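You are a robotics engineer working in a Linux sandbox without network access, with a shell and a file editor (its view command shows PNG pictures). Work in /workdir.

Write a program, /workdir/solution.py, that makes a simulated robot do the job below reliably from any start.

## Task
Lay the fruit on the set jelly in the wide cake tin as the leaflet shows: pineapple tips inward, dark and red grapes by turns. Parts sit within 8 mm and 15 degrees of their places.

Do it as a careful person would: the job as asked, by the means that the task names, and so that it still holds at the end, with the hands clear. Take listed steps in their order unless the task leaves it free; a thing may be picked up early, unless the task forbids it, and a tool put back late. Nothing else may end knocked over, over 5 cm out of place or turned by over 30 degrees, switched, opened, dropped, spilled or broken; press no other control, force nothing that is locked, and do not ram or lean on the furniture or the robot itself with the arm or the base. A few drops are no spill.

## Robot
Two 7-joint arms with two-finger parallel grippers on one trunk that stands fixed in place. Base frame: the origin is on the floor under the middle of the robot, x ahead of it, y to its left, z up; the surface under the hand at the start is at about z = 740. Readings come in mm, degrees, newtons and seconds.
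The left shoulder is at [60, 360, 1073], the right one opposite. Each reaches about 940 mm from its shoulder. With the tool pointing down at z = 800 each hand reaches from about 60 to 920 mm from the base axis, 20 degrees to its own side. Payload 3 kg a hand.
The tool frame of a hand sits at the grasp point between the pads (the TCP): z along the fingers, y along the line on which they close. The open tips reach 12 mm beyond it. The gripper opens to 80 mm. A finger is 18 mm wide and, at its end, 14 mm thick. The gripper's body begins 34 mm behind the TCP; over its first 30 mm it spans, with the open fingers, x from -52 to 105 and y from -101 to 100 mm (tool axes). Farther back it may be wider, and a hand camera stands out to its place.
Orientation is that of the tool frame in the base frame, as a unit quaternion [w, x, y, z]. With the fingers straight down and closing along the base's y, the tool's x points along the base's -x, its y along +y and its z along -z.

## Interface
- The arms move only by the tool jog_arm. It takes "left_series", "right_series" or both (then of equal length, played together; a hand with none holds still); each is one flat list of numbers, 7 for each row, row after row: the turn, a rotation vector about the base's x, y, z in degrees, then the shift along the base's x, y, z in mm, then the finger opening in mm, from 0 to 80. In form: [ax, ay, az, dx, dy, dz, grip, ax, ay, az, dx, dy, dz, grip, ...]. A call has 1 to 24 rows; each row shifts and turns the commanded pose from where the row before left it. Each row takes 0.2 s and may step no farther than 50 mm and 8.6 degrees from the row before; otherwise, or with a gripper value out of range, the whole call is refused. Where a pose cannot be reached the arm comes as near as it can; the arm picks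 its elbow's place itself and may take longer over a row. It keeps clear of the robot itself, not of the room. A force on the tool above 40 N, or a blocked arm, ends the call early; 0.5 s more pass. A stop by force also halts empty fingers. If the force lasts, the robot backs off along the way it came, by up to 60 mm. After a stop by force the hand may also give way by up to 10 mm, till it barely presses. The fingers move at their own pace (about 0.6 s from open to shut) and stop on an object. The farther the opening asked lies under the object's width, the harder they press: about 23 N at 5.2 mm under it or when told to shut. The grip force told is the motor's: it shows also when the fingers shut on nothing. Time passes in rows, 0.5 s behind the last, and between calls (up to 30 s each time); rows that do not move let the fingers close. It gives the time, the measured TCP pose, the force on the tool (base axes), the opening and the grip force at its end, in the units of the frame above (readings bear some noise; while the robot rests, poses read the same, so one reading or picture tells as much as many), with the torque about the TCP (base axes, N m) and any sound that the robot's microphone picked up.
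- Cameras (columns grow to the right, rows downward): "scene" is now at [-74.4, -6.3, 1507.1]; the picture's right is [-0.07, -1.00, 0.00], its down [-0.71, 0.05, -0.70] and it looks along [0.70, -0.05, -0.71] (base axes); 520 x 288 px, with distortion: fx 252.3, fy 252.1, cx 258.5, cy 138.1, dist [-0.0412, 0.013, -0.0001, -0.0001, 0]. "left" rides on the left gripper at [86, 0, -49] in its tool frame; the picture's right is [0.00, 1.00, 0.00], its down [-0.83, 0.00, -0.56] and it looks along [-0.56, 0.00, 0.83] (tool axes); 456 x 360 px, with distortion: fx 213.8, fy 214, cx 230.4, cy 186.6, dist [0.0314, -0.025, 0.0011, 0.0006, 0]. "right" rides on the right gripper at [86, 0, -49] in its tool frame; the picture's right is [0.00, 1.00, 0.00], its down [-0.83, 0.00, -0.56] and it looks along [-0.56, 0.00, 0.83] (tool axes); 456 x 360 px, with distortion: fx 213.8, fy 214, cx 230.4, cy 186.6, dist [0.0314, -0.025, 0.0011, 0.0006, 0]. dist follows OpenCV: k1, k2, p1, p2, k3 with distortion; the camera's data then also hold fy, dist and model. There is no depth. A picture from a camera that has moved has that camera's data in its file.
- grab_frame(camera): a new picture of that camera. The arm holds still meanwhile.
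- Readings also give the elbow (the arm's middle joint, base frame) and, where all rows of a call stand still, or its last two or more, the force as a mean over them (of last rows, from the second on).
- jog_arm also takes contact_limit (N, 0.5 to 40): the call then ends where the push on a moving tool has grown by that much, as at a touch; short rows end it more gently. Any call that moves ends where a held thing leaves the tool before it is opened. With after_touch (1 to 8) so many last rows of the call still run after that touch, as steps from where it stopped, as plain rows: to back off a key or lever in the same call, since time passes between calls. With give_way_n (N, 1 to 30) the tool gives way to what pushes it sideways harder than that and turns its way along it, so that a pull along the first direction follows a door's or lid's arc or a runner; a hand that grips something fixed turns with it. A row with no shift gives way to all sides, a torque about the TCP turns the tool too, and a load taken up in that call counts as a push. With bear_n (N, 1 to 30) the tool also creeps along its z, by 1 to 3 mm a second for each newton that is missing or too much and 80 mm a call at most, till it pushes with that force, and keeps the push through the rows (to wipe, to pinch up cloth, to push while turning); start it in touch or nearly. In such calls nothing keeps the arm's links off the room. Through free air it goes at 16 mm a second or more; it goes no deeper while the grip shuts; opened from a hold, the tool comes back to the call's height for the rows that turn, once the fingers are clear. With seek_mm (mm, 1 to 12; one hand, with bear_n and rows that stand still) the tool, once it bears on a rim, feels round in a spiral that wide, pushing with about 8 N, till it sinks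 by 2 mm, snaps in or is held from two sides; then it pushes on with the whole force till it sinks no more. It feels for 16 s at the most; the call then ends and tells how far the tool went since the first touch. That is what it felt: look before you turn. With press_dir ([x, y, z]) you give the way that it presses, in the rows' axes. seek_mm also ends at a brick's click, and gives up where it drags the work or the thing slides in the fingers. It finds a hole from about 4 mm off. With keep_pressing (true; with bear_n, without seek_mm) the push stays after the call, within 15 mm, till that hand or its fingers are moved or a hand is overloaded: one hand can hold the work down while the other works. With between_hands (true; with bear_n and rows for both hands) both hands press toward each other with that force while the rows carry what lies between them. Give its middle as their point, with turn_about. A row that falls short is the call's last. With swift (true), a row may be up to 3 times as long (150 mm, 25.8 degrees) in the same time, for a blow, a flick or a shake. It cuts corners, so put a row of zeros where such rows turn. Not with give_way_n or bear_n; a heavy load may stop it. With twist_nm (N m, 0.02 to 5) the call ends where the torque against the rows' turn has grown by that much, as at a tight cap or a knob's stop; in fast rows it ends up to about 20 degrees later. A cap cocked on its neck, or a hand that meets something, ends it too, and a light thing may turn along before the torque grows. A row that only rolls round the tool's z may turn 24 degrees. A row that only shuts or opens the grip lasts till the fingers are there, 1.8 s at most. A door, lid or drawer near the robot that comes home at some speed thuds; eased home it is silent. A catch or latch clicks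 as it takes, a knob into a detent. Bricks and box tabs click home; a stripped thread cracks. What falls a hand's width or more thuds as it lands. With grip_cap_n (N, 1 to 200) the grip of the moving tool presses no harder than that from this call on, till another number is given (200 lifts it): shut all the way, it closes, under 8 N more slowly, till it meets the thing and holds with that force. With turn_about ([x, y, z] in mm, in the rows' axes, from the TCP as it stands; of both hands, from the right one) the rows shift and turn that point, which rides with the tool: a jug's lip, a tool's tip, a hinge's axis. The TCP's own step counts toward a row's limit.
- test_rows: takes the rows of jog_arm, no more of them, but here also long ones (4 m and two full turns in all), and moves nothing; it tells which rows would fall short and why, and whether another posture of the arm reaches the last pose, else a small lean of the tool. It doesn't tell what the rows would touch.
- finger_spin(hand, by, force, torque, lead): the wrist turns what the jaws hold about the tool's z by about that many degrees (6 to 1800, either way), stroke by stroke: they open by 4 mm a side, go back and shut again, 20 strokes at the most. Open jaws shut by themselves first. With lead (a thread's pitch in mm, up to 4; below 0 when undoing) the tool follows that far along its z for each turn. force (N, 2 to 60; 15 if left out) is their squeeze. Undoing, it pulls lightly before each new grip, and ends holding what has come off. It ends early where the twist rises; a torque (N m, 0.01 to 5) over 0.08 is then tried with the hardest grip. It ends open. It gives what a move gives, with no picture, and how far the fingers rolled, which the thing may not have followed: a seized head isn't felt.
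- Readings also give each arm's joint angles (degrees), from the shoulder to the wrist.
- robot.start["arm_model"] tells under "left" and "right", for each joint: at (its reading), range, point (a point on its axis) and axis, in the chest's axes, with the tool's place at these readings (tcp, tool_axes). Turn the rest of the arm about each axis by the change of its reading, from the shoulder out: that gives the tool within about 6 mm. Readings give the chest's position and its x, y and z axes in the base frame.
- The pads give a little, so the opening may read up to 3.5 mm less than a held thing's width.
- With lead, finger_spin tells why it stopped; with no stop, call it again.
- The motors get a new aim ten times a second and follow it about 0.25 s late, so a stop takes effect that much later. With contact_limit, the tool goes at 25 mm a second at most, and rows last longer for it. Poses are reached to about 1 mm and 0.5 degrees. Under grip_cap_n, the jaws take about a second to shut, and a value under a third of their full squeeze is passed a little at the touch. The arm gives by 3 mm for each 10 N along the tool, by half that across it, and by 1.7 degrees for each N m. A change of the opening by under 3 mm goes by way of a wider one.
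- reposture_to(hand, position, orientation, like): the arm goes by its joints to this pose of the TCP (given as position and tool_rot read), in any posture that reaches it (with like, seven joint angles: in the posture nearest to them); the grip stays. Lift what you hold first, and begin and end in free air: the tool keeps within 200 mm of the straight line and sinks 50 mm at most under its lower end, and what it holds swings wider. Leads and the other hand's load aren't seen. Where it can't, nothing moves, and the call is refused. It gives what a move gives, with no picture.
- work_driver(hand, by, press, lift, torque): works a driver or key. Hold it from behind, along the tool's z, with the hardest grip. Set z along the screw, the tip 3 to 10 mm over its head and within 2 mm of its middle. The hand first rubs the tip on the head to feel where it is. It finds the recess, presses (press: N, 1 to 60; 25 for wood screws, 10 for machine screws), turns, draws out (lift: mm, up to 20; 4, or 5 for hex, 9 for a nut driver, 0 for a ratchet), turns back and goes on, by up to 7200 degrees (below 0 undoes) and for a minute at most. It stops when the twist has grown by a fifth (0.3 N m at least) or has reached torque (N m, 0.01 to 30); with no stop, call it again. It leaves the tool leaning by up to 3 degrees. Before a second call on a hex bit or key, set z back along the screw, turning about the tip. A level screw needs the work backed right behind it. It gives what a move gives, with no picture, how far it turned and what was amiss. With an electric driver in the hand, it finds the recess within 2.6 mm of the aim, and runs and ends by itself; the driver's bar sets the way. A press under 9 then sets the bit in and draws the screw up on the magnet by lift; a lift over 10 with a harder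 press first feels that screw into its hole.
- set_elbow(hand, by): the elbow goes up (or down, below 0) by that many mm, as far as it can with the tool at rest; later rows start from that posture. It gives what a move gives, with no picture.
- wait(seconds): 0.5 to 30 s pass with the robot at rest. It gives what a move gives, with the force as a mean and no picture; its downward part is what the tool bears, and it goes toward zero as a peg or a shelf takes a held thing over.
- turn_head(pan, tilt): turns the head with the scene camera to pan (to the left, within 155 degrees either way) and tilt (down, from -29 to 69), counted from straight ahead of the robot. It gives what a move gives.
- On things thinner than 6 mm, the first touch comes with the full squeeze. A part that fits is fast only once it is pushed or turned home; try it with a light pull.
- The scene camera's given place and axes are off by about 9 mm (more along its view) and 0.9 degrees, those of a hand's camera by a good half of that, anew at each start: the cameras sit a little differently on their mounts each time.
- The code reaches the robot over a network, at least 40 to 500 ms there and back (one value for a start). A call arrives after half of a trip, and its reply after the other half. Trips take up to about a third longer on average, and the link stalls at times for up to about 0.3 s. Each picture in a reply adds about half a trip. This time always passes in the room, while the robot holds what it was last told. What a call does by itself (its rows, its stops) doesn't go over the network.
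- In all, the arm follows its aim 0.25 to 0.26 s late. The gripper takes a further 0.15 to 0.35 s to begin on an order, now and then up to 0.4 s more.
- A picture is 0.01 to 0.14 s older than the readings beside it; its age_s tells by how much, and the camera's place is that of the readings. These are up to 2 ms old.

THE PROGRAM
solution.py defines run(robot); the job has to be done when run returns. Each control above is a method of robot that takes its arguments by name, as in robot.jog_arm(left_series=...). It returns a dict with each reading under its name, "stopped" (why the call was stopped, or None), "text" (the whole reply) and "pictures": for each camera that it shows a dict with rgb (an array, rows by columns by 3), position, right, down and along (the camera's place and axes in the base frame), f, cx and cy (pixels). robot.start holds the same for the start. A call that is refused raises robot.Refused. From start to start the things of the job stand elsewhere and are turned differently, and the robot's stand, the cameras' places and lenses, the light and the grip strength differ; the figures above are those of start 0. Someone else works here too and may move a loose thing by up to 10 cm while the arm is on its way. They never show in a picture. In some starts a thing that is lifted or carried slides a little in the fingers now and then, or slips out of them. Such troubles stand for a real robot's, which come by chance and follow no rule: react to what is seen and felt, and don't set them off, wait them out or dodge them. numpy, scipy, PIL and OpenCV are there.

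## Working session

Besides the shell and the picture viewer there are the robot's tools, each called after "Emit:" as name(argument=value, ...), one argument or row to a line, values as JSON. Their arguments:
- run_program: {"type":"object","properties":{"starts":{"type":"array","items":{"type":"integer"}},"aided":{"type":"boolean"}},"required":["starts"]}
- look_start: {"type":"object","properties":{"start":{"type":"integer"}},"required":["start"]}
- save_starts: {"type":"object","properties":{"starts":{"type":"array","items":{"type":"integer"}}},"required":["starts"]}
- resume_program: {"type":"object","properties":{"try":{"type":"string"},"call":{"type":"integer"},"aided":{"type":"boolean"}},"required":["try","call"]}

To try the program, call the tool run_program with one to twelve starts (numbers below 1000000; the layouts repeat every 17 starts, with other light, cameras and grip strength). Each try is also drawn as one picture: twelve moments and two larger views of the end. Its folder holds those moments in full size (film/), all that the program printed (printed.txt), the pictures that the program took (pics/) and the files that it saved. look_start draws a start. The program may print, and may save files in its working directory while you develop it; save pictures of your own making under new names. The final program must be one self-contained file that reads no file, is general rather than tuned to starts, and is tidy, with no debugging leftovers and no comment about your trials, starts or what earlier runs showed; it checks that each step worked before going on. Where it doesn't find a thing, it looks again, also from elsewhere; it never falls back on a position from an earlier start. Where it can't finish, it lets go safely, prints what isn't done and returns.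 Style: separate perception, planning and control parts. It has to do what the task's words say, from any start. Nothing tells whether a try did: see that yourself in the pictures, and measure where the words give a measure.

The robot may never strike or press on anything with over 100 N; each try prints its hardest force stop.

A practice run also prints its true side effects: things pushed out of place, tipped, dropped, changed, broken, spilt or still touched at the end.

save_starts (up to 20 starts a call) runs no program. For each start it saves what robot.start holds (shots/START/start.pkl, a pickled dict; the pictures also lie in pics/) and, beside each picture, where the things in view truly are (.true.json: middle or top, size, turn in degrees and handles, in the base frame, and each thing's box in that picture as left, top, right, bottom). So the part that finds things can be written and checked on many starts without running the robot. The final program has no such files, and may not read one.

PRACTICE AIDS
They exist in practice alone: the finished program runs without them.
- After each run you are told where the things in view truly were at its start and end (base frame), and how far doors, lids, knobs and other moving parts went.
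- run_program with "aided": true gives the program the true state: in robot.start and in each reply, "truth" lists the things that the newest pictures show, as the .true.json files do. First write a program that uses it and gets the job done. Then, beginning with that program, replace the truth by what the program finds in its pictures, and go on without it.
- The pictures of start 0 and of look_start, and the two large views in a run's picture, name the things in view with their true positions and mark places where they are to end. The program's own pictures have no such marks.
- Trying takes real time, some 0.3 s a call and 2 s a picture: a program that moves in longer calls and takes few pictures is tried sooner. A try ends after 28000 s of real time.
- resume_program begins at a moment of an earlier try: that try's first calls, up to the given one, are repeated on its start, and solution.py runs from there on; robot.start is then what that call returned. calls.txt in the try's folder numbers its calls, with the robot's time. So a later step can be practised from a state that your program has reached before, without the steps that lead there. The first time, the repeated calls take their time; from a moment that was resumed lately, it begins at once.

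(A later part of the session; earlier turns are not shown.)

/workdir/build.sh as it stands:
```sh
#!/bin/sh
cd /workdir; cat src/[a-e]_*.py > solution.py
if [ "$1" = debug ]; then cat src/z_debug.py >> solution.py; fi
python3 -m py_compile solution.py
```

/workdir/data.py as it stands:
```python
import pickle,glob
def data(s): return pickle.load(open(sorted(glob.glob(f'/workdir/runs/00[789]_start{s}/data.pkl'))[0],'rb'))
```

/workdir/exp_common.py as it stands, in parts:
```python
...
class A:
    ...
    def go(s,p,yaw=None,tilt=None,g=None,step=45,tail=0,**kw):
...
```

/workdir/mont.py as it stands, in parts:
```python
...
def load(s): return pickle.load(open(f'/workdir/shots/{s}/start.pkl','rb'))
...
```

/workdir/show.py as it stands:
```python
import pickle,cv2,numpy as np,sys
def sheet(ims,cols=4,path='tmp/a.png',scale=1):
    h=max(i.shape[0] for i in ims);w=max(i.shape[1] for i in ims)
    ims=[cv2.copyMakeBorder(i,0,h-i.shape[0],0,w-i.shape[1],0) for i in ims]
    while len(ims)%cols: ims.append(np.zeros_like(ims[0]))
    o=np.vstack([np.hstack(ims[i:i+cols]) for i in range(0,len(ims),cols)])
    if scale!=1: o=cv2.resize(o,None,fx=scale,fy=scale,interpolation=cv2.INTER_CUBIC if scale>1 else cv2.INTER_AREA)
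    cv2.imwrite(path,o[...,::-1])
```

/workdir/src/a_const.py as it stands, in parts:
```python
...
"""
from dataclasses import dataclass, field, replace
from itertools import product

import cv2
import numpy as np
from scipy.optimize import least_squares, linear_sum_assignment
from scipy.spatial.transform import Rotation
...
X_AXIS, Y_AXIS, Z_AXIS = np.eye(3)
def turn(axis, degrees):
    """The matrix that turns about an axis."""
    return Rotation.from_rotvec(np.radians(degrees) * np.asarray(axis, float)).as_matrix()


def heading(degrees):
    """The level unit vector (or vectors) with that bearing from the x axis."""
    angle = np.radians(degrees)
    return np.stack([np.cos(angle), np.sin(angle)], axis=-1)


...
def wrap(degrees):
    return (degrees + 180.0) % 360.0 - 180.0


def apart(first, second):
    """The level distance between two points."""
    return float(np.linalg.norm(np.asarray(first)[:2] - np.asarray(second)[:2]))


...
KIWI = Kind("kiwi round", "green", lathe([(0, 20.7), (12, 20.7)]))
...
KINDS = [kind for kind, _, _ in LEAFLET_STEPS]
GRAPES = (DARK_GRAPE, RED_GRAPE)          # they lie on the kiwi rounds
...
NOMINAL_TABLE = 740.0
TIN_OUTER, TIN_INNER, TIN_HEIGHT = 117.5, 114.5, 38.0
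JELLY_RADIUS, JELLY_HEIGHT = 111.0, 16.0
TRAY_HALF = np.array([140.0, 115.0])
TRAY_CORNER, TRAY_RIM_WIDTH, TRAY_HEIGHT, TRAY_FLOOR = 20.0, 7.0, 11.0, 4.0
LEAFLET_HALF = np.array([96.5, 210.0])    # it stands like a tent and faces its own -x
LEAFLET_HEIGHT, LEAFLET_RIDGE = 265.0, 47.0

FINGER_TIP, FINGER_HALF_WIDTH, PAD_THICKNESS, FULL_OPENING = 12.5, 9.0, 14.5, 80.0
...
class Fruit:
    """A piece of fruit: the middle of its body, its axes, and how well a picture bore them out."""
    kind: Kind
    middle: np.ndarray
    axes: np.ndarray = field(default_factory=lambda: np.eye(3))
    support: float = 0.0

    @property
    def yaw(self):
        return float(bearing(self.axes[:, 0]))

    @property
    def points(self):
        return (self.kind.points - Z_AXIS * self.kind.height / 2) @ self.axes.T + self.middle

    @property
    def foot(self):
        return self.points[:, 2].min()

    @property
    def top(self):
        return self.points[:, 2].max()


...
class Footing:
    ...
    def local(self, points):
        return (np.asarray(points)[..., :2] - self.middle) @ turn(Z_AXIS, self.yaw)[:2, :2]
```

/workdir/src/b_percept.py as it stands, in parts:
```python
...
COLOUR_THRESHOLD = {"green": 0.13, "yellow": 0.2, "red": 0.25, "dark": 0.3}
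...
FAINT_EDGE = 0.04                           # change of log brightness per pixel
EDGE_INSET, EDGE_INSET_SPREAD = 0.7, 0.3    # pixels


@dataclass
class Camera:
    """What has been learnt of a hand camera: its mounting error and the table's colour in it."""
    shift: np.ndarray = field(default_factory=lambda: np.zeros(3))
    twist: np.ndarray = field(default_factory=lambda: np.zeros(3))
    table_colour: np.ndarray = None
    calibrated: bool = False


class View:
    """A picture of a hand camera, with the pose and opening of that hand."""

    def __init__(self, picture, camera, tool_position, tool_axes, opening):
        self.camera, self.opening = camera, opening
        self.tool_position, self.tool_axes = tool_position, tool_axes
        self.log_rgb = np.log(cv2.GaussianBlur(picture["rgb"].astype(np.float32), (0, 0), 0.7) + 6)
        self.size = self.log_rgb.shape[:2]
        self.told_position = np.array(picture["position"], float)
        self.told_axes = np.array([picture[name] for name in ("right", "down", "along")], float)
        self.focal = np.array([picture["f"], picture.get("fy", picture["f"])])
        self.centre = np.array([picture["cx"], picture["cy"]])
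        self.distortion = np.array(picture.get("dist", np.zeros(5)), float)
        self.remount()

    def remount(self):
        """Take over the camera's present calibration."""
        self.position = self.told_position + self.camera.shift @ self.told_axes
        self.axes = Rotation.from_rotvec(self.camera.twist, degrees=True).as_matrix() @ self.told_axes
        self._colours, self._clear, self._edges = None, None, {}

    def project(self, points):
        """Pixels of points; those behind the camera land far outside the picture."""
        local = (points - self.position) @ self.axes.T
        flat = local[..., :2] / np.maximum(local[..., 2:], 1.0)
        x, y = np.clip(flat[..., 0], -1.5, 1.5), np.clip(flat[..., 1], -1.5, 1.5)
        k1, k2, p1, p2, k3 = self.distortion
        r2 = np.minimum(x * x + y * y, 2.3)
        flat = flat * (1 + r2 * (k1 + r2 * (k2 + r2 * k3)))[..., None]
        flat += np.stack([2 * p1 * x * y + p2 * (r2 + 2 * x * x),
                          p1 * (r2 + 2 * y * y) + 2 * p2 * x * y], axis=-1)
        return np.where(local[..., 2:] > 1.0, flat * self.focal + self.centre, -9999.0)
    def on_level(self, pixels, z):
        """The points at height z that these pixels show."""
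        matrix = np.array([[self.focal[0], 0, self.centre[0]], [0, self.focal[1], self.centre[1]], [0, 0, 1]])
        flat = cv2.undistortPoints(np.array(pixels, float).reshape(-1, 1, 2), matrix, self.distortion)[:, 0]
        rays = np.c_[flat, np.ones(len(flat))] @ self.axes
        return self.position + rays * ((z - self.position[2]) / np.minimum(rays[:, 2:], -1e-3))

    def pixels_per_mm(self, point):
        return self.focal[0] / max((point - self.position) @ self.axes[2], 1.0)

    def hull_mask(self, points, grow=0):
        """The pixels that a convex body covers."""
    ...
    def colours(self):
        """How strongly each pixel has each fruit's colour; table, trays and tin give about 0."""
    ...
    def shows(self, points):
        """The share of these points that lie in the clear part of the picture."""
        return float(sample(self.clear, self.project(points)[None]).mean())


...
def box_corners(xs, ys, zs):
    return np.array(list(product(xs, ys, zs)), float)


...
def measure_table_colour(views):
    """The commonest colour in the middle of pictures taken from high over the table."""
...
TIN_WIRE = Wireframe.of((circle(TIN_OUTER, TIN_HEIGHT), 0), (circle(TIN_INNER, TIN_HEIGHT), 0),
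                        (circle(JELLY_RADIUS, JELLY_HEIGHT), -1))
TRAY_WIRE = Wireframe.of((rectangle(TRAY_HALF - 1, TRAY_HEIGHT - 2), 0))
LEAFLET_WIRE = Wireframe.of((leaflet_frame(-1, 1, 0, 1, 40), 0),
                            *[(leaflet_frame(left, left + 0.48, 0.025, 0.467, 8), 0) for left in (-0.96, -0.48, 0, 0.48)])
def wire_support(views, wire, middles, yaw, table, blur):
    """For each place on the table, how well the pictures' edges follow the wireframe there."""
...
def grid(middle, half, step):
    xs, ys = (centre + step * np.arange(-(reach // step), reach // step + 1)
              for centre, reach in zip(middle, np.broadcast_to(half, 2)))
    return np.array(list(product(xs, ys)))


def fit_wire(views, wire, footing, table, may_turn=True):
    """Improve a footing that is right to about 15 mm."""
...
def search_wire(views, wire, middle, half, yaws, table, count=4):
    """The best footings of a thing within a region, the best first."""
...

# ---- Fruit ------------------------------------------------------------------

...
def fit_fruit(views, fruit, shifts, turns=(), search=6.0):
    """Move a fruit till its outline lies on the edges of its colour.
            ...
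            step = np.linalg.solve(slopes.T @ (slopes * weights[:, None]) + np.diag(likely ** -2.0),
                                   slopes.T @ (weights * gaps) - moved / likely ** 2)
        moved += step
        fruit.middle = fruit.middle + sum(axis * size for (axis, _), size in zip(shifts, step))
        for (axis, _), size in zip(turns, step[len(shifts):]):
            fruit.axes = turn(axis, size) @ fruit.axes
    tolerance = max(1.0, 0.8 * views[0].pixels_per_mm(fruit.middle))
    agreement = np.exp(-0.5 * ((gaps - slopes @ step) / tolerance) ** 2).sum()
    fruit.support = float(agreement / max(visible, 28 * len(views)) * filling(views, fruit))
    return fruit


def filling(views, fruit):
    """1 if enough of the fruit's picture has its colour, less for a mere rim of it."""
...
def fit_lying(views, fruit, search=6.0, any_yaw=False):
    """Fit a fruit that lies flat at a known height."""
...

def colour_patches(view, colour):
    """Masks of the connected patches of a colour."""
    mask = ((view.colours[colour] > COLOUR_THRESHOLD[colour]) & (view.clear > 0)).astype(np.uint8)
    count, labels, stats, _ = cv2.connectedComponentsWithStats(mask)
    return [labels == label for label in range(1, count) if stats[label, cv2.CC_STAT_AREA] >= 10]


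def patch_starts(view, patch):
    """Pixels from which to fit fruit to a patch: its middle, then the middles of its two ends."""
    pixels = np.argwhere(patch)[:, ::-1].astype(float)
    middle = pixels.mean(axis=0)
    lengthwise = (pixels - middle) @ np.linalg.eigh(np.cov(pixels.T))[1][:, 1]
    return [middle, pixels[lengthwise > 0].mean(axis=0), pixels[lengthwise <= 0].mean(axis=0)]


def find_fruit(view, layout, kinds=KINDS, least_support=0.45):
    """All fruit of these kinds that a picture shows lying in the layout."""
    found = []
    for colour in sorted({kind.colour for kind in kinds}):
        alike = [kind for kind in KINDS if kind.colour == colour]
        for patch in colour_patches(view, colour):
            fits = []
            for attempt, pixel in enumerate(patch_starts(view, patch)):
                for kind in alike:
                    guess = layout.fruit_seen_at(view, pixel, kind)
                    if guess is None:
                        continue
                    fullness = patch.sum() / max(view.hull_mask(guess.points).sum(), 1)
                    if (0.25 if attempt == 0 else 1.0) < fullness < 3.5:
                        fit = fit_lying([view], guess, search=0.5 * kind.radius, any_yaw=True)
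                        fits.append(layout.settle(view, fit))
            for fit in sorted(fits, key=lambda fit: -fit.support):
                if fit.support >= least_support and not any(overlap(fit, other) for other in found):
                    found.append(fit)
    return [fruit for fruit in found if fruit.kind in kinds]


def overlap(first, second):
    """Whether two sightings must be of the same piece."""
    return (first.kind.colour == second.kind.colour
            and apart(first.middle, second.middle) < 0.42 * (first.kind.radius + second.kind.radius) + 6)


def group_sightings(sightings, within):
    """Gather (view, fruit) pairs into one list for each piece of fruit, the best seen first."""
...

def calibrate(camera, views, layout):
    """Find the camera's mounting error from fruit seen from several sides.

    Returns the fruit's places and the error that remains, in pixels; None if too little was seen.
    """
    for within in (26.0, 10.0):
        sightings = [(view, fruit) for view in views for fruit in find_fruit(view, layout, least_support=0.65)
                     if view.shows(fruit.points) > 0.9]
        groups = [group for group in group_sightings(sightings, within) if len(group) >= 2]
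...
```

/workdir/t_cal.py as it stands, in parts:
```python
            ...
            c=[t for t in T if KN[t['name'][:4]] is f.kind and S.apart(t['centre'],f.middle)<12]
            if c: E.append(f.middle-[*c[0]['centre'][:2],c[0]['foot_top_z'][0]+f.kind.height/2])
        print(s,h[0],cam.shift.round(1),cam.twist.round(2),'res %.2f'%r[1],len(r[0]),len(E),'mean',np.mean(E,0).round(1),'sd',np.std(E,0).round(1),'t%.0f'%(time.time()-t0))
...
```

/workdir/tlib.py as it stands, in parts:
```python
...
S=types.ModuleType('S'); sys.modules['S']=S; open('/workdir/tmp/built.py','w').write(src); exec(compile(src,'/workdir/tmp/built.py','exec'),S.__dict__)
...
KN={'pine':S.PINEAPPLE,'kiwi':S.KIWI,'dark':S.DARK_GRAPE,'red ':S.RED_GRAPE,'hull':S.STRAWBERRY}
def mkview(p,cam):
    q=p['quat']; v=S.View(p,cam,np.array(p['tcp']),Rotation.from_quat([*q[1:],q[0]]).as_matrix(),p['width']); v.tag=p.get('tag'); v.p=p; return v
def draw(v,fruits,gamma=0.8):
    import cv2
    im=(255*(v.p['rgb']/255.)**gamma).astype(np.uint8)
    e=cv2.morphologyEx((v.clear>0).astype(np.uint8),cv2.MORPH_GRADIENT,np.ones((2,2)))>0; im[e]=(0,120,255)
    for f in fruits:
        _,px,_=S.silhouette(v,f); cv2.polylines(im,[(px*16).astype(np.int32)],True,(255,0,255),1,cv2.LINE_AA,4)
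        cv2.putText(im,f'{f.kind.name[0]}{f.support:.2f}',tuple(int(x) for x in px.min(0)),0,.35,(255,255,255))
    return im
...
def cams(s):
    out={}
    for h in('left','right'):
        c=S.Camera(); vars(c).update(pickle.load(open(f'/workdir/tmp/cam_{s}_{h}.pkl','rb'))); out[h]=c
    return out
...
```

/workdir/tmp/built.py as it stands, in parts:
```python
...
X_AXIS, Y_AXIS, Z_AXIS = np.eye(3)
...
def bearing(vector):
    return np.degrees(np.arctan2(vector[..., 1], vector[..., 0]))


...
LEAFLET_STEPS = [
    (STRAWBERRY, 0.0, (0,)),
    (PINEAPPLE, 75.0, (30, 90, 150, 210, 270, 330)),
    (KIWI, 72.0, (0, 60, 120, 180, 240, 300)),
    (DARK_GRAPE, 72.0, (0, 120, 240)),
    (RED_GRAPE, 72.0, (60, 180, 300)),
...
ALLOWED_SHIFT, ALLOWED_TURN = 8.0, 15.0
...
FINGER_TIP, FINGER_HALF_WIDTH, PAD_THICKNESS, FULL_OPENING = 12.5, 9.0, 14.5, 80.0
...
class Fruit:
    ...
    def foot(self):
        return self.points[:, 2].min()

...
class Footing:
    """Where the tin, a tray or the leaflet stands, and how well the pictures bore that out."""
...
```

```bash
cd /workdir && python3 - <<'E'
a=open('src/a_const.py').read()
a=a.replace('''    return Rotation.from_rotvec(np.radians(degrees) * np.asarray(axis, float)).as_matrix()''','''    return cv2.Rodrigues(np.radians(degrees) * np.asarray(axis, float))[0]''')
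a=a.replace('''from dataclasses import dataclass, field, replace
from itertools import product
''','''import heapq
from dataclasses import dataclass, field, replace
from functools import cached_property, lru_cache, partial
from itertools import islice, product
''').replace("from scipy.optimize import least_squares, linear_sum_assignment","from scipy.optimize import least_squares")
a=a.replace('''    """A piece of fruit: the middle of its body, its axes, and how well a picture bore them out."""''','''    """A piece of fruit: the middle of its body and its axes, with how well a picture bore
    them out and how many pixels that picture had to the mm."""''')
a=a.replace('''    support: float = 0.0

    @property
    def yaw''','''    support: float = 0.0
    sharpness: float = 0.0

    @property
    def yaw''')
a+='''
@dataclass
class Layout:
    """Where everything is on the table."""
    table: float = NOMINAL_TABLE
    tin: Footing = None
    leaflet: Footing = None
    trays: list = field(default_factory=list)
    fruit: list = field(default_factory=list)
    pattern_angle: float = -90.0          # the leaflet's right is the robot's right

    def in_tin(self, point):
        return self.tin is not None and apart(point, self.tin.middle) < JELLY_RADIUS

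    def floor_at(self, point, kind=None):
        """The height on which a fruit of this kind would lie there."""
        if kind in GRAPES:
            for kiwi in self.fruit:
                if kiwi.kind is KIWI and apart(kiwi.middle, point) < KIWI.radius - 3:
                    return kiwi.top
        if self.in_tin(point):
            return self.table + JELLY_HEIGHT
        on_tray = any((np.abs(tray.local(point)) < TRAY_HALF - 2).all() for tray in self.trays)
        return self.table + TRAY_FLOOR * on_tray

    def distance(self, points, fruit=()):
        """How far points are from the tin's wall, the trays' rims, the leaflet and these fruit.

        Heights are known better than places, so room overhead counts threefold.
        """
        level, height = points[..., :2], points[..., 2] - self.table
        gaps = [np.full(height.shape, 500.0)]
        if self.tin is not None:
            radius = np.linalg.norm(level - self.tin.middle, axis=-1)
            inner = np.interp(height, (JELLY_HEIGHT, TIN_HEIGHT), (JELLY_RADIUS, TIN_INNER))
            gaps.append(np.maximum(np.maximum(inner - radius, radius - TIN_OUTER), 3 * (height - TIN_HEIGHT)))
        for tray in self.trays:
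            beyond = np.abs(tray.local(points)) - TRAY_HALF + TRAY_CORNER
            edge = np.linalg.norm(np.maximum(beyond, 0), axis=-1) + np.minimum(beyond.max(axis=-1), 0) - TRAY_CORNER
            gaps.append(np.maximum(np.maximum(edge, -edge - TRAY_RIM_WIDTH), 3 * (height - TRAY_HEIGHT)))
        if self.leaflet is not None:
            deep, wide = np.moveaxis(self.leaflet.local(points), -1, 0)
            faces = [(LEAFLET_HEIGHT * (along - LEAFLET_HALF[0]) + run * height) / np.hypot(run, LEAFLET_HEIGHT)
                     for along, run in ((-deep, LEAFLET_HALF[0] + LEAFLET_RIDGE), (deep, LEAFLET_HALF[0] - LEAFLET_RIDGE))]
            gaps.append(np.maximum.reduce([*faces, np.abs(wide) - LEAFLET_HALF[1], height - LEAFLET_HEIGHT])
                        - LEAFLET_BERTH)
        nearest = np.minimum.reduce(gaps)
        directions = heading(np.arange(0, 360, 15)).T
        for piece in fruit:
            body = piece.points
            over = 3 * (points[..., 2] - body[:, 2].max())
            low = over < nearest
            aside = (level[low] @ directions - (body[:, :2] @ directions).max(axis=0)).max(axis=-1)
            nearest[low] = np.minimum(nearest[low], np.maximum(aside, over[low]))
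        return nearest
'''
a=a.replace("LEAFLET_HEIGHT, LEAFLET_RIDGE = 265.0, 47.0","LEAFLET_HEIGHT, LEAFLET_RIDGE = 265.0, 47.0\nLEAFLET_BERTH = 6.0                       # extra room that it is given")
open('src/a_const.py','w').write(a.rstrip()+'\n\n\n')

s=open('src/b_percept.py').read()
s=s.replace('''    fruit.support = float(agreement / max(visible, 28 * len(views)) * filling(views, fruit))
''','''    fruit.support = float(agreement / max(visible, 28 * len(views)) * filling(views, fruit))
    fruit.sharpness = max(view.pixels_per_mm(fruit.middle) for view in views)
''')
old=s[s.index('def colour_patches('):s.index('def patch_starts')]
s=s.replace(old,'''def colour_patches(view, colour, known):
    """Masks of the connected patches of a colour that the known fruit do not account for."""
    mask = (view.colours[colour] > COLOUR_THRESHOLD[colour]) & (view.clear > 0)
    for fruit in known:
        if fruit.kind.colour == colour and view.shows(fruit.points) > 0:
            mask &= ~view.hull_mask(fruit.points, grow=2)
    count, labels, stats, _ = cv2.connectedComponentsWithStats(mask.astype(np.uint8))
    return [labels == label for label in range(1, count) if stats[label, cv2.CC_STAT_AREA] >= 10]


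''')
old=s[s.index('def find_fruit('):s.index('def overlap(')]
s=s.replace(old,'''def in_sight(view, layout, point):
    """Whether a point is near and steep enough below a camera, and not behind tin or leaflet."""
    ray = view.position - point
    length = np.linalg.norm(ray)
    if length > 560 or ray[2] < 0.42 * length:
        return False
    line = point + ray * np.arange(3, length, 2.0)[:, None] / length
    return bool(replace(layout, trays=[]).distance(line).min() > 0)


def fruit_seen_at(view, layout, pixel, kind):
    """The fruit of that kind whose middle this pixel would show, or None."""
    for floor in (JELLY_HEIGHT + KIWI.height, JELLY_HEIGHT, TRAY_FLOOR, 0.0):
        middle = view.on_level(pixel, layout.table + floor + kind.height / 2)[0]
        if layout.floor_at(middle, kind) > layout.table + floor - 1:
            return Fruit(kind, middle) if in_sight(view, layout, middle) else None
    return None


def find_fruit(view, layout, known=(), least_support=0.55):
    """The fruit that a picture shows lying in the layout, besides the known ones."""
    found = []
    for colour in COLOUR_THRESHOLD:
        for patch in colour_patches(view, colour, known):
            fits = []
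            for (attempt, pixel), kind in product(enumerate(patch_starts(view, patch)), KINDS):
                guess = fruit_seen_at(view, layout, pixel, kind) if kind.colour == colour else None
                if guess is None:
                    continue
                fullness = patch.sum() / max(view.hull_mask(guess.points).sum(), 1)
                if (0.25 if attempt == 0 else 1.2) < fullness < 3.5:
                    fit = fit_lying([view], guess, search=0.5 * kind.radius, any_yaw=True)
                    covered = (patch & view.hull_mask(fit.points, grow=1)).sum() / patch.sum()
                    fits.append((fit.support * np.sqrt(covered), fit))
            for _, fit in sorted(fits, key=lambda pair: -pair[0]):
                if fit.support >= least_support and not any(overlap(fit, other) for other in (*found, *known)):
                    found.append(fit)
    return found


def update_fruit(layout, view):
    """Bring the layout's fruit up to date with a picture."""
    kept = []
    for fruit in layout.fruit:
        if view.shows(fruit.points) > 0.85 and in_sight(view, layout, fruit.middle):
            again = fit_lying([view], fruit, search=5.0)
            moved = apart(again.middle, fruit.middle) > 2.5 + 1.5 / max(again.sharpness, 0.1)
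            if again.support > 0.55 and (moved or again.sharpness > 0.7 * fruit.sharpness):
                fruit = again
            elif again.support < 0.4 and is_gone(view, fruit):
                continue
        if not any(overlap(fruit, other) for other in kept):
            kept.append(fruit)
    layout.fruit = kept + [fruit for fruit in find_fruit(view, layout, kept) if view.shows(fruit.points) > 0.85]


def is_gone(view, fruit):
    """Whether a picture shows too little of the fruit's colour at its place, and no other fruit in front."""
    body = view.hull_mask(fruit.points) & (view.clear > 0)
    shares = {colour: (view.colours[colour][body] > threshold).mean() for colour, threshold in COLOUR_THRESHOLD.items()}
    return shares.pop(fruit.kind.colour) < 0.45 and sum(shares.values()) < 0.3


''')
old=s[s.index('def calibrate('):]
s=s.replace(old,'''def calibrate(camera, views, layout, heights_known):
    """Find the camera's mounting error from fruit seen from several sides.

    Returns how far above their supposed height the fruit lie, or None if too little was seen.
    """
    for within in (10.0,) if camera.calibrated else (26.0, 10.0):
        sightings = [(view, fruit) for view in views for fruit in find_fruit(view, layout, least_support=0.65)
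                     if view.shows(fruit.points) > 0.9]
        groups = [group for group in group_sightings(sightings, within) if len(group) >= 2]
        if len({id(view) for group in groups for view, _ in group}) < len(views) - 2:
            return None
        seen = [(view, index, view.project(fruit.middle))
                for index, group in enumerate(groups) for view, fruit in group]
        by_view = [(view, [index for v, index, _ in seen if v is view], [pixel for v, _, pixel in seen if v is view])
                   for view in views]
        guesses = np.array([np.median([fruit.middle for _, fruit in group], axis=0) for group in groups])

        def misfit(values):
            camera.shift, camera.twist, places = values[:3], values[3:6], values[6:].reshape(-1, 3)
            errors = [camera.shift / 30, camera.twist / 3, (places - guesses)[:, 2] / (2 if heights_known else 30)]
            for view, indices, pixels in by_view:
                view.remount()
                if indices:
                    errors.append((view.project(places[indices]) - pixels).ravel())
            return np.concatenate(errors)

        best = least_squares(misfit, np.r_[camera.shift, camera.twist, guesses.ravel()],
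                             loss="soft_l1", f_scale=0.4, max_nfev=40)
        camera.calibrated = True
        pixel_errors = misfit(best.x)[6 + len(groups):]
    if np.percentile(np.abs(pixel_errors), 80) > 1.0:
        return None
    rises = (best.x[6:].reshape(-1, 3) - guesses)[:, 2]
    return float(np.median(np.repeat(rises, [len(group) - 1 for group in groups])))


def fit_held(view, fruit):
    """Fit a fruit that the fingers hold; it may have slid or turned between the pads."""
    x_axis, y_axis, z_axis = view.tool_axes.T
    turns = [(y_axis, 6.0)] + ([] if fruit.kind.is_round else [(fruit.axes[:, 2], 10.0)])
    return fit_fruit([view], fruit, [(x_axis, 6.0), (y_axis, 0.5), (z_axis, 3.0)], turns, search=7.0)


''')
s=s.replace('''# ---- Fruit ---''','''def find_footings(layout, views):
    """Search the pictures for the tin, the leaflet and the trays."""
    def search(wire, middle, half, count):
        found = search_wire(views, wire, middle, half, (0.0,), layout.table, count)
        return [footing for footing in found if footing.support > LEAST_WIRE_SUPPORT]

    layout.tin = next(iter(search(TIN_WIRE, (620, 0), (300, 600), 2)), None)
    layout.leaflet = next(iter(search(LEAFLET_WIRE, (900, 0), (250, 600), 4)), None)
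    layout.trays = []
    for tray in search(TRAY_WIRE, (650, 0), (300, 750), 5):
        others = layout.trays + ([layout.tin] if layout.tin else [])
        if all(apart(tray.middle, other.middle) > 2 * TRAY_HALF.min() - 10 for other in others):
            layout.trays.append(tray)


def wire_in_view(views, wire, footing, table):
    """The largest share of a thing's edges that one of the pictures shows."""
    points = wire.points @ turn(Z_AXIS, footing.yaw).T + np.r_[footing.middle, table]
    return max(view.shows(points) for view in views)


def still_there(views, wire, footing, table):
    """Whether the pictures bear out a footing, to within about 3 mm."""
    middles = grid(footing.middle, 12.01, 1.0)
    support = wire_support(views, wire, middles, footing.yaw, table, 0.7)
    close = np.linalg.norm(middles - footing.middle, axis=1) < 3.1
    return bool(support[close].max() > max(LEAST_WIRE_SUPPORT, 0.85 * support.max()))


def follow_footing(views, wire, footing, table):
    """The footing of a thing that may have been shifted a little way, or None if it is not seen."""
    found = search_wire(views, wire, footing.middle, 130.0, (footing.yaw,), table, 2)
    found.append(fit_wire(views, wire, footing, table, wire is not TIN_WIRE))
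    best = max(found, key=lambda candidate: candidate.support)
    return best if best.support > LEAST_WIRE_SUPPORT else None


# ---- Fruit ---''')
s=s.replace("EDGE_INSET, EDGE_INSET_SPREAD","LEAST_WIRE_SUPPORT = 0.16\nEDGE_INSET, EDGE_INSET_SPREAD",1)
open('src/b_percept.py','w').write(s.rstrip()+'\n\n\n')
E
cat > t_survey.py <<'E'
from tlib import *
import time
from show import sheet
for s in map(int,sys.argv[1:]):
    t0=time.time(); D=data(s); C={h:S.Camera() for h in('left','right')}; T=[t for t in D['truth'] if t['name'][:4] in KN]
    V={h:[mkview(p,C[h]) for p in D['log'] if p['cam']==h and p['tag'] in('survey','calib')] for h in C}
    for h in C: C[h].table_colour=S.measure_table_colour(V[h][:4])
    L=S.Layout(); S.find_footings(L,V['left'][:4]+V['right'][:4])
    r=[S.calibrate(C[h],V[h],L,False) for h in C]
    L.table+=np.mean(r)
    r2=[S.calibrate(C[h],V[h],L,True) for h in C]
    A=V['left']+V['right']
    S.find_footings(L,A)
    for v in A: S.update_fruit(L,v)
    E=[];extra=[]
    for f in L.fruit:
        c=[t for t in T if KN[t['name'][:4]] is f.kind and S.apart(t['centre'],f.middle)<12]
        if c: E.append([S.apart(c[0]['centre'],f.middle),abs(f.foot-c[0]['foot_top_z'][0]),0 if f.kind.is_round else abs(S.wrap(f.yaw-c[0]['yaw']))])
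        else: extra.append((f.kind.name[:3],*f.middle[:2].round().astype(int).tolist(),round(f.support,2)))
    tin=[np.array(t['centre'][:2]) for t in D['truth'] if t['name'][:4]=='wide'][0]
    tv=[mkview(p,C['left']) for p in D['log'] if p['tag']=='tin']
    print(s,np.round(r,1),'table %.1f'%L.table,len(L.trays),[sum(f.kind is k for f in L.fruit) for k in S.KINDS],'maxerr',np.max(E,0).round(1),'tin',(L.tin.middle-tin).round(1),*[(S.follow_footing([v],S.TIN_WIRE,L.tin,L.table).middle-tin).round(1) for v in tv[:1]],extra,'t%.0f'%(time.time()-t0),flush=True)
    pickle.dump(dict(table=L.table,tin=vars(L.tin),leaflet=vars(L.leaflet),trays=[vars(t) for t in L.trays],fruit=[(S.KINDS.index(f.kind),f.middle,f.axes) for f in L.fruit]),open(f'tmp/lay{s}.pkl','wb'))
    for h in C: pickle.dump(vars(C[h]),open(f'tmp/cam_{s}_{h}.pkl','wb'))
    if len(sys.argv)==2: sheet([draw(v,[f for f in L.fruit if v.shows(f.points)>.5]) for v in V['left'][:4]+V['right'][:4]],4)
E
export OMP_NUM_THREADS=1 OPENBLAS_NUM_THREADS=1; (python3 t_survey.py 0 1 2 3 4 5 6 7 8 > tmp/o1 2>&1 & python3 t_survey.py 9 10 11 12 13 14 15 16 >tmp/o2 2>&1; wait; cat tmp/o1 tmp/o2)
```

```text
0 [-0.2  0.2] table 740.0 3 [1, 6, 6, 3, 3] maxerr [2.  0.  2.6] tin [-1.3  0.3] [-0.6  0.3] [('dar', 839, 267, 0.85)] t27
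1 [0.3 0.3] table 740.3 3 [1, 6, 6, 3, 3] maxerr [1.5 0.3 3.2] tin [-0.6  0. ] [0.7 0.6] [('red', 785, -263, 0.99)] t27
2 [-0.6  0.5] table 739.9 3 [1, 6, 6, 3, 3] maxerr [3.6 0.1 2. ] tin [-0.3 -1.3] [ 1.1 -1. ] [] t29
3 [-1.4 -0.2] table 739.2 2 [1, 6, 6, 3, 3] maxerr [3.9 0.8 4.8] tin [-1.1  0.7] [0.3 0.4] [] t28
4 [-0.4 -0.1] table 739.8 3 [1, 6, 6, 3, 3] maxerr [2.5 0.2 2.5] tin [-0.7  0.6] [0.3 0.3] [] t32
5 [0.4 0.6] table 740.5 3 [1, 6, 6, 3, 3] maxerr [2.7 0.5 1.8] tin [ 0.  -0.3] [ 0.6 -0.3] [] t29
6 [-0.6  0.4] table 739.9 2 [1, 6, 6, 3, 3] maxerr [3.9 0.1 3.4] tin [-1.3  1.3] [0.7 0.6] [] t28
7 [0.4 0.3] table 740.4 2 [1, 6, 6, 3, 3] maxerr [2.5 0.4 1.7] tin [-2.4  1. ] [-1.  0.] [] t30
8 [-0.6  0.2] table 739.8 3 [1, 6, 6, 3, 3] maxerr [2.8 0.2 5.1] tin [-2.7 -0.6] [-1.  -0.3] [] t28
9 [1.3 0.3] table 740.8 3 [1, 6, 6, 3, 3] maxerr [2.2 0.8 1.9] tin [-1.   0.3] [0.3 0. ] [] t28
10 [-1.2 -0.4] table 739.2 3 [1, 6, 6, 3, 3] maxerr [2.9 0.8 4.3] tin [-0.3 -1. ] [ 0.7 -0.7] [] t28
11 [-1.  0.] table 739.5 3 [1, 6, 6, 3, 4] maxerr [3.  0.5 3.6] tin [-0.8 -0.4] [-0.1 -0.1] [('red', 726, -658, 0.55)] t28
12 [0.  0.7] table 740.4 3 [1, 6, 6, 3, 3] maxerr [2.3 0.4 5.6] tin [-2.  -0.3] [0. 0.] [] t29
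13 [0.7 0.6] table 740.6 3 [1, 6, 6, 3, 3] maxerr [2.5 0.6 2.6] tin [0.3 0. ] [0.6 0.4] [] t31
14 [-1.4  0.1] table 739.3 3 [1, 6, 6, 3, 3] maxerr [3.  0.7 2.4] tin [ 0.  -0.6] [ 0.7 -0.3] [] t29
15 [ 0.  -0.3] table 739.9 3 [1, 6, 6, 3, 3] maxerr [2.1 0.1 1.4] tin [-2.  -0.7] [-0.3  0. ] [] t27
16 [0.7 0.3] table 740.5 3 [1, 6, 6, 3, 3] maxerr [2.9 0.5 4. ] tin [-0.3  0.7] [0.4 1. ] [] t29
```

```bash
cd /workdir && python3 - <<'E'
s=open('src/b_percept.py').read()
s=s.replace('''        if all(apart(tray.middle, other.middle) > 2 * TRAY_HALF.min() - 10 for other in others):
''','''        if (all(apart(tray.middle, other.middle) > 2 * TRAY_HALF.min() - 10 for other in others)
                and all(tray.support > 0.7 * other.support for other in layout.trays)):
''')
open('src/b_percept.py','w').write(s)
E
cat > src/c_plan.py <<'E'
# =============================================================================
# Planning
# =============================================================================

SIDES = ("left", "right")
SHOULDERS = {"left": np.array([60.0, 360.0, 1073.0]), "right": np.array([60.0, -360.0, 1073.0])}
UPPER_ARM, FOREARM, FOREARM_KINK = 326.6, 392.8, 12.1
WRIST_BACK, WRIST_ASIDE = 207.0, 88.0     # the wrist's middle, from the TCP
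LONGEST_SPAN, LEAST_BEND = 712.0, -26.0   # shoulder to wrist; forearm to tool
ROLL_MIDDLE, ROLL_PLAY = {"left": -45.0, "right": 45.0}, 152.0
EASY_REACH = 750.0                        # an upright hand gets this far from its shoulder with ease
POINTING_DOWN = np.diag([-1.0, 1.0, -1.0])

CARRY_HEIGHT = 90.0                       # of the TCP over the table
LEANS = (0, 10, -10, 20, 30, 38, 45)
TIP_GAPS = (2.0, 5.0, 8.5)                # fingertips over what the fruit lies on
GRIP_SPARES, RELEASE_SPARES = (16.0, 11.0, 7.0, 4.0), (12.0, 8.0, 4.0)
SQUARE_GRIPS = (0, 180, 90, 270)          # the hand's yaw from a wedge's: across it, then along it
SKEW_GRIPS = tuple(square + skew for square in SQUARE_GRIPS for skew in (-24, -12, 12, 24))
AMPLE_ROOM = 7.0


@dataclass(frozen=True, eq=False)
class Pose:
    """A pose of a hand.  At yaw 0 its camera is on the robot's side; a lean lifts the camera.

    The yaw is not wrapped: it tells which way round the wrist has rolled.
    """
    position: np.ndarray
    yaw: float = 0.0
    lean: float = 0.0

    @cached_property
    def axes(self):
        return turn(Z_AXIS, self.yaw) @ turn(Y_AXIS, self.lean) @ POINTING_DOWN

    def at_height(self, z):
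        return replace(self, position=np.r_[self.position[:2], z])

    def toward(self, other, share):
        return Pose(self.position + share * (other.position - self.position),
                    self.yaw + share * (other.yaw - self.yaw), self.lean + share * (other.lean - self.lean))

    def steps_to(self, other, millimetres, degrees):
        """How many steps of that size lead to the other pose."""
        return max(np.linalg.norm(other.position - self.position) / millimetres,
                   np.hypot(other.yaw - self.yaw, other.lean - self.lean) / degrees)

    def to_tool(self, fruit):
        return replace(fruit, middle=(fruit.middle - self.position) @ self.axes, axes=self.axes.T @ fruit.axes)

    def to_base(self, held):
        return replace(held, middle=self.axes @ held.middle + self.position, axes=self.axes @ held.axes)


@dataclass(eq=False)
class Place:
    """Where a piece is to lie.  At a stopover it only waits for a better grip or the other hand."""
    kind: Kind
    foot: np.ndarray
    yaw: float
    is_stopover: bool = False
    cost: float = 0.0

    def misfit(self, fruit):
        """How far a piece is from lying here, as a share of what the task allows."""
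        turned = 0.0 if self.kind.is_round else abs(wrap(fruit.yaw - self.yaw))
        return max(apart(fruit.middle, self.foot) / ALLOWED_SHIFT, turned / ALLOWED_TURN,
                   abs(fruit.foot - self.foot[2]) / ALLOWED_SHIFT)


@dataclass(eq=False)
class Stance:
    """A pose with an opening in which a hand can take or leave a piece."""
    pose: Pose
    opening: float
    cost: float


@dataclass(eq=False)
class Move:
    """How one hand takes a piece to a place."""
    side: str
    fruit: Fruit
    place: Place
    grip: Stance
    release: Stance
    cost: float

    def __lt__(self, other):
        return self.cost < other.cost


# ---- The pattern ----------------------------------------------------------------

def leaflet_places(layout, step):
    kind, radius, bearings = LEAFLET_STEPS[step]
    height = layout.table + JELLY_HEIGHT + KIWI.height * (kind in GRAPES)
    yaws = [angle + layout.pattern_angle for angle in bearings]
    return [Place(kind, np.r_[layout.tin.middle + radius * heading(yaw), height], yaw) for yaw in yaws]


def sort_out(layout, step, tolerance):
    """The places of a step that are still open, and the pieces that are left for them."""
    kind = KINDS[step]
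    spare, open_places = [fruit for fruit in layout.fruit if fruit.kind is kind], []
    for place in leaflet_places(layout, step):
        best = min(spare, key=place.misfit, default=None)
        if best is not None and place.misfit(best) <= tolerance:
            spare.remove(best)
        else:
            open_places.append(place)
    return open_places, spare


def pattern_twist(layout):
    """By how much the ring of fruit in the tin is turned from the planned pattern."""
    twists = []
    for kind, radius, bearings in LEAFLET_STEPS[1:]:
        for fruit in layout.fruit:
            if fruit.kind is kind and abs(apart(fruit.middle, layout.tin.middle) - radius) < ALLOWED_SHIFT:
                angle = bearing(fruit.middle[:2] - layout.tin.middle) - layout.pattern_angle
                twists.append(min(wrap(angle - np.array(bearings)), key=abs))
    return float(np.median(twists)) if twists else 0.0


# ---- Reach and room -------------------------------------------------------------

def azimuth(side, position):
    return float(bearing(position - SHOULDERS[side]))


def rolled(side, position, yaw, lean=0.0):
    """That pose, with its yaw taken the way round in which the wrist can roll."""
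    middle = azimuth(side, position) + ROLL_MIDDLE[side]
    return Pose(np.asarray(position, float), middle + wrap(yaw - middle), lean)


def arm_slack(side, pose):
    """The least that the arm has to spare in this pose, of length, wrist bend and wrist roll."""
    x_axis, y_axis, z_axis = pose.axes.T
    to_shoulder = SHOULDERS[side] - pose.position + WRIST_BACK * z_axis
    above, aside = -to_shoulder @ z_axis, np.array([to_shoulder @ x_axis, to_shoulder @ y_axis])
    out = np.linalg.norm(aside) - WRIST_ASIDE
    span = np.hypot(above, out)
    at_wrist = np.arccos(np.clip((FOREARM ** 2 + span ** 2 - UPPER_ARM ** 2) / (2 * FOREARM * span), -1, 1))
    bend = 90 - np.degrees(np.arctan2(above, out) + at_wrist) - FOREARM_KINK
    rough_roll = pose.yaw - azimuth(side, pose.position)
    roll = rough_roll + wrap(bearing(aside) - rough_roll)
    return min(LONGEST_SPAN - span, bend - LEAST_BEND, ROLL_PLAY - abs(roll - ROLL_MIDDLE[side]))


def lattice(xs, ys, zs, spacing):
    """Points that fill a box."""
    return box_corners(*(np.linspace(low, high, int(np.ceil(abs(high - low) / spacing)) + 1)
                         for low, high in (xs, ys, zs)))


def hand_body():
    """Points on the hand without its fingers: body, side box, camera, flange and wrist."""
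    ring = heading(np.arange(0, 360, 20))
    return np.vstack([
        lattice((-21, 21), (-102, 102), (-33, -33), 11), lattice((-21, 21), (-102, 102), (-60, -108), 24),
        lattice((-53, -30), (-16, 16), (-43, -80), 12), lattice((77, 108), (-13, 13), (-46, -82), 12),
        np.linspace((25, 0, -85), (80, 0, -62), 6), lattice((-30, 30), (44, 94), (-110, -150), 20),
        *[np.c_[ring * radius, np.full(len(ring), z)] for radius, z in ((46, -103), (46, -140), (56, -190), (56, -250))]])


HAND_BODY = hand_body()


@lru_cache(maxsize=None)
def hand_points(width, opening):
    """Points on the hand and on the space that its fingers sweep between two openings."""
    finger = np.vstack([
        lattice((-half_width, half_width), (width / 2 + inner, opening / 2 + outer), (z, z), 4.6)
        for half_width, inner, outer, z in ((FINGER_HALF_WIDTH, 0, PAD_THICKNESS, FINGER_TIP),
                                            (FINGER_HALF_WIDTH, 0, PAD_THICKNESS, 4),
                                            (FINGER_HALF_WIDTH, 0, PAD_THICKNESS, -5),
                                            (10, 14, 20.5, -13.5), (10.5, 18, 26, -22))])
    return np.vstack([HAND_BODY, finger, finger * (1, -1, 1)])


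def room(layout, poses, points, fruit):
    """For each pose, how far the points of the tool frame stay from the things around."""
    positions = np.array([pose.position for pose in poses])
    near = [piece for piece in fruit if np.linalg.norm(positions[:, :2] - piece.middle[:2], axis=1).min() < 140]
    placed = points @ np.array([pose.axes.T for pose in poses]) + positions[:, None]
    return layout.distance(placed, near).min(axis=1)


def width_in_grip(held):
    return float(np.ptp(held.points[:, 1]))


def stances(layout, side, poses, held, others, spares, least_room, is_release):
    """The poses that the arm reaches with room for its fingers round a piece, the best first."""
    poses = [pose for pose in poses if arm_slack(side, pose) > 0]
    if not poses:
        return []
    width = round(width_in_grip(held))
    rooms = np.empty((len(spares), len(poses)))
    for row, spare in zip(rooms, spares):
        points = hand_points(width, width + spare)
        if is_release:
            points = np.vstack([points, held.points + TIP_GAPS[0] * poses[0].axes[2]])
        row[:] = np.minimum(room(layout, poses, points, others), spare / 2 + 2 * is_release)
    found = [Stance(pose, width + spares[best], 0.5 * max(0.0, AMPLE_ROOM - space)
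                    + max(0.0, 1 - arm_slack(side, pose) / 20))
             for pose, best, space in zip(poses, rooms.argmax(axis=0), rooms.max(axis=0)) if space >= least_room]
    return sorted(found, key=lambda stance: stance.cost)


# ---- Grips and releases -----------------------------------------------------------

def grip_pose(side, fruit, yaw, lean, tip_gap):
    """The pose in which the pads stand on both sides of a piece."""
    slant = np.radians(abs(lean))
    height = fruit.foot + tip_gap + FINGER_TIP * np.cos(slant) + FINGER_HALF_WIDTH * np.sin(slant)
    closing = heading(yaw + 90)
    extent = (fruit.points - fruit.middle)[:, :2] @ closing
    return rolled(side, np.r_[fruit.middle[:2] + closing * (extent.max() + extent.min()) / 2, height], yaw, lean)


def grip_groups(layout, side, fruit, lean, tip_gap, least_room, may_skew):
    """Lists of grips; those of one list leave the piece sitting alike in the fingers."""
    if fruit.kind.is_round:
        yaw_groups = [(np.arange(0, 360, 10), 0.0)]
    else:
        yaw_groups = [([fruit.yaw + offset], 0.5 * (offset % 180 > 0)) for offset in SQUARE_GRIPS]
        yaw_groups += [([fruit.yaw + offset], 2.5) for offset in SKEW_GRIPS if may_skew]
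    others = [piece for piece in layout.fruit if piece is not fruit]
    for yaws, cost in yaw_groups:
        poses = [grip_pose(side, fruit, yaw, lean, tip_gap) for yaw in yaws]
        grips = stances(layout, side, poses, poses[0].to_tool(fruit), others, GRIP_SPARES, least_room, False)
        if grips:
            yield [replace(grip, cost=grip.cost + cost) for grip in grips]


def level_lean(held):
    """The lean at which a held piece is level."""
    up = held.axes[:, 2]
    return float(np.degrees(np.arctan2(up[0], -up[2])))


def release_pose(side, held, place, yaw, lean):
    """The pose with that yaw and lean in which a held piece rests on its place."""
    hanging = Pose(np.zeros(3), yaw, lean).to_base(held)
    return rolled(side, place.foot - np.r_[hanging.middle[:2], hanging.foot], yaw, lean)


def releases(layout, side, held, place, others, least_room):
    """The stances in which a hand can leave a held piece on a place, the best first."""
    lean = float(np.clip(level_lean(held), min(LEANS), max(LEANS)))
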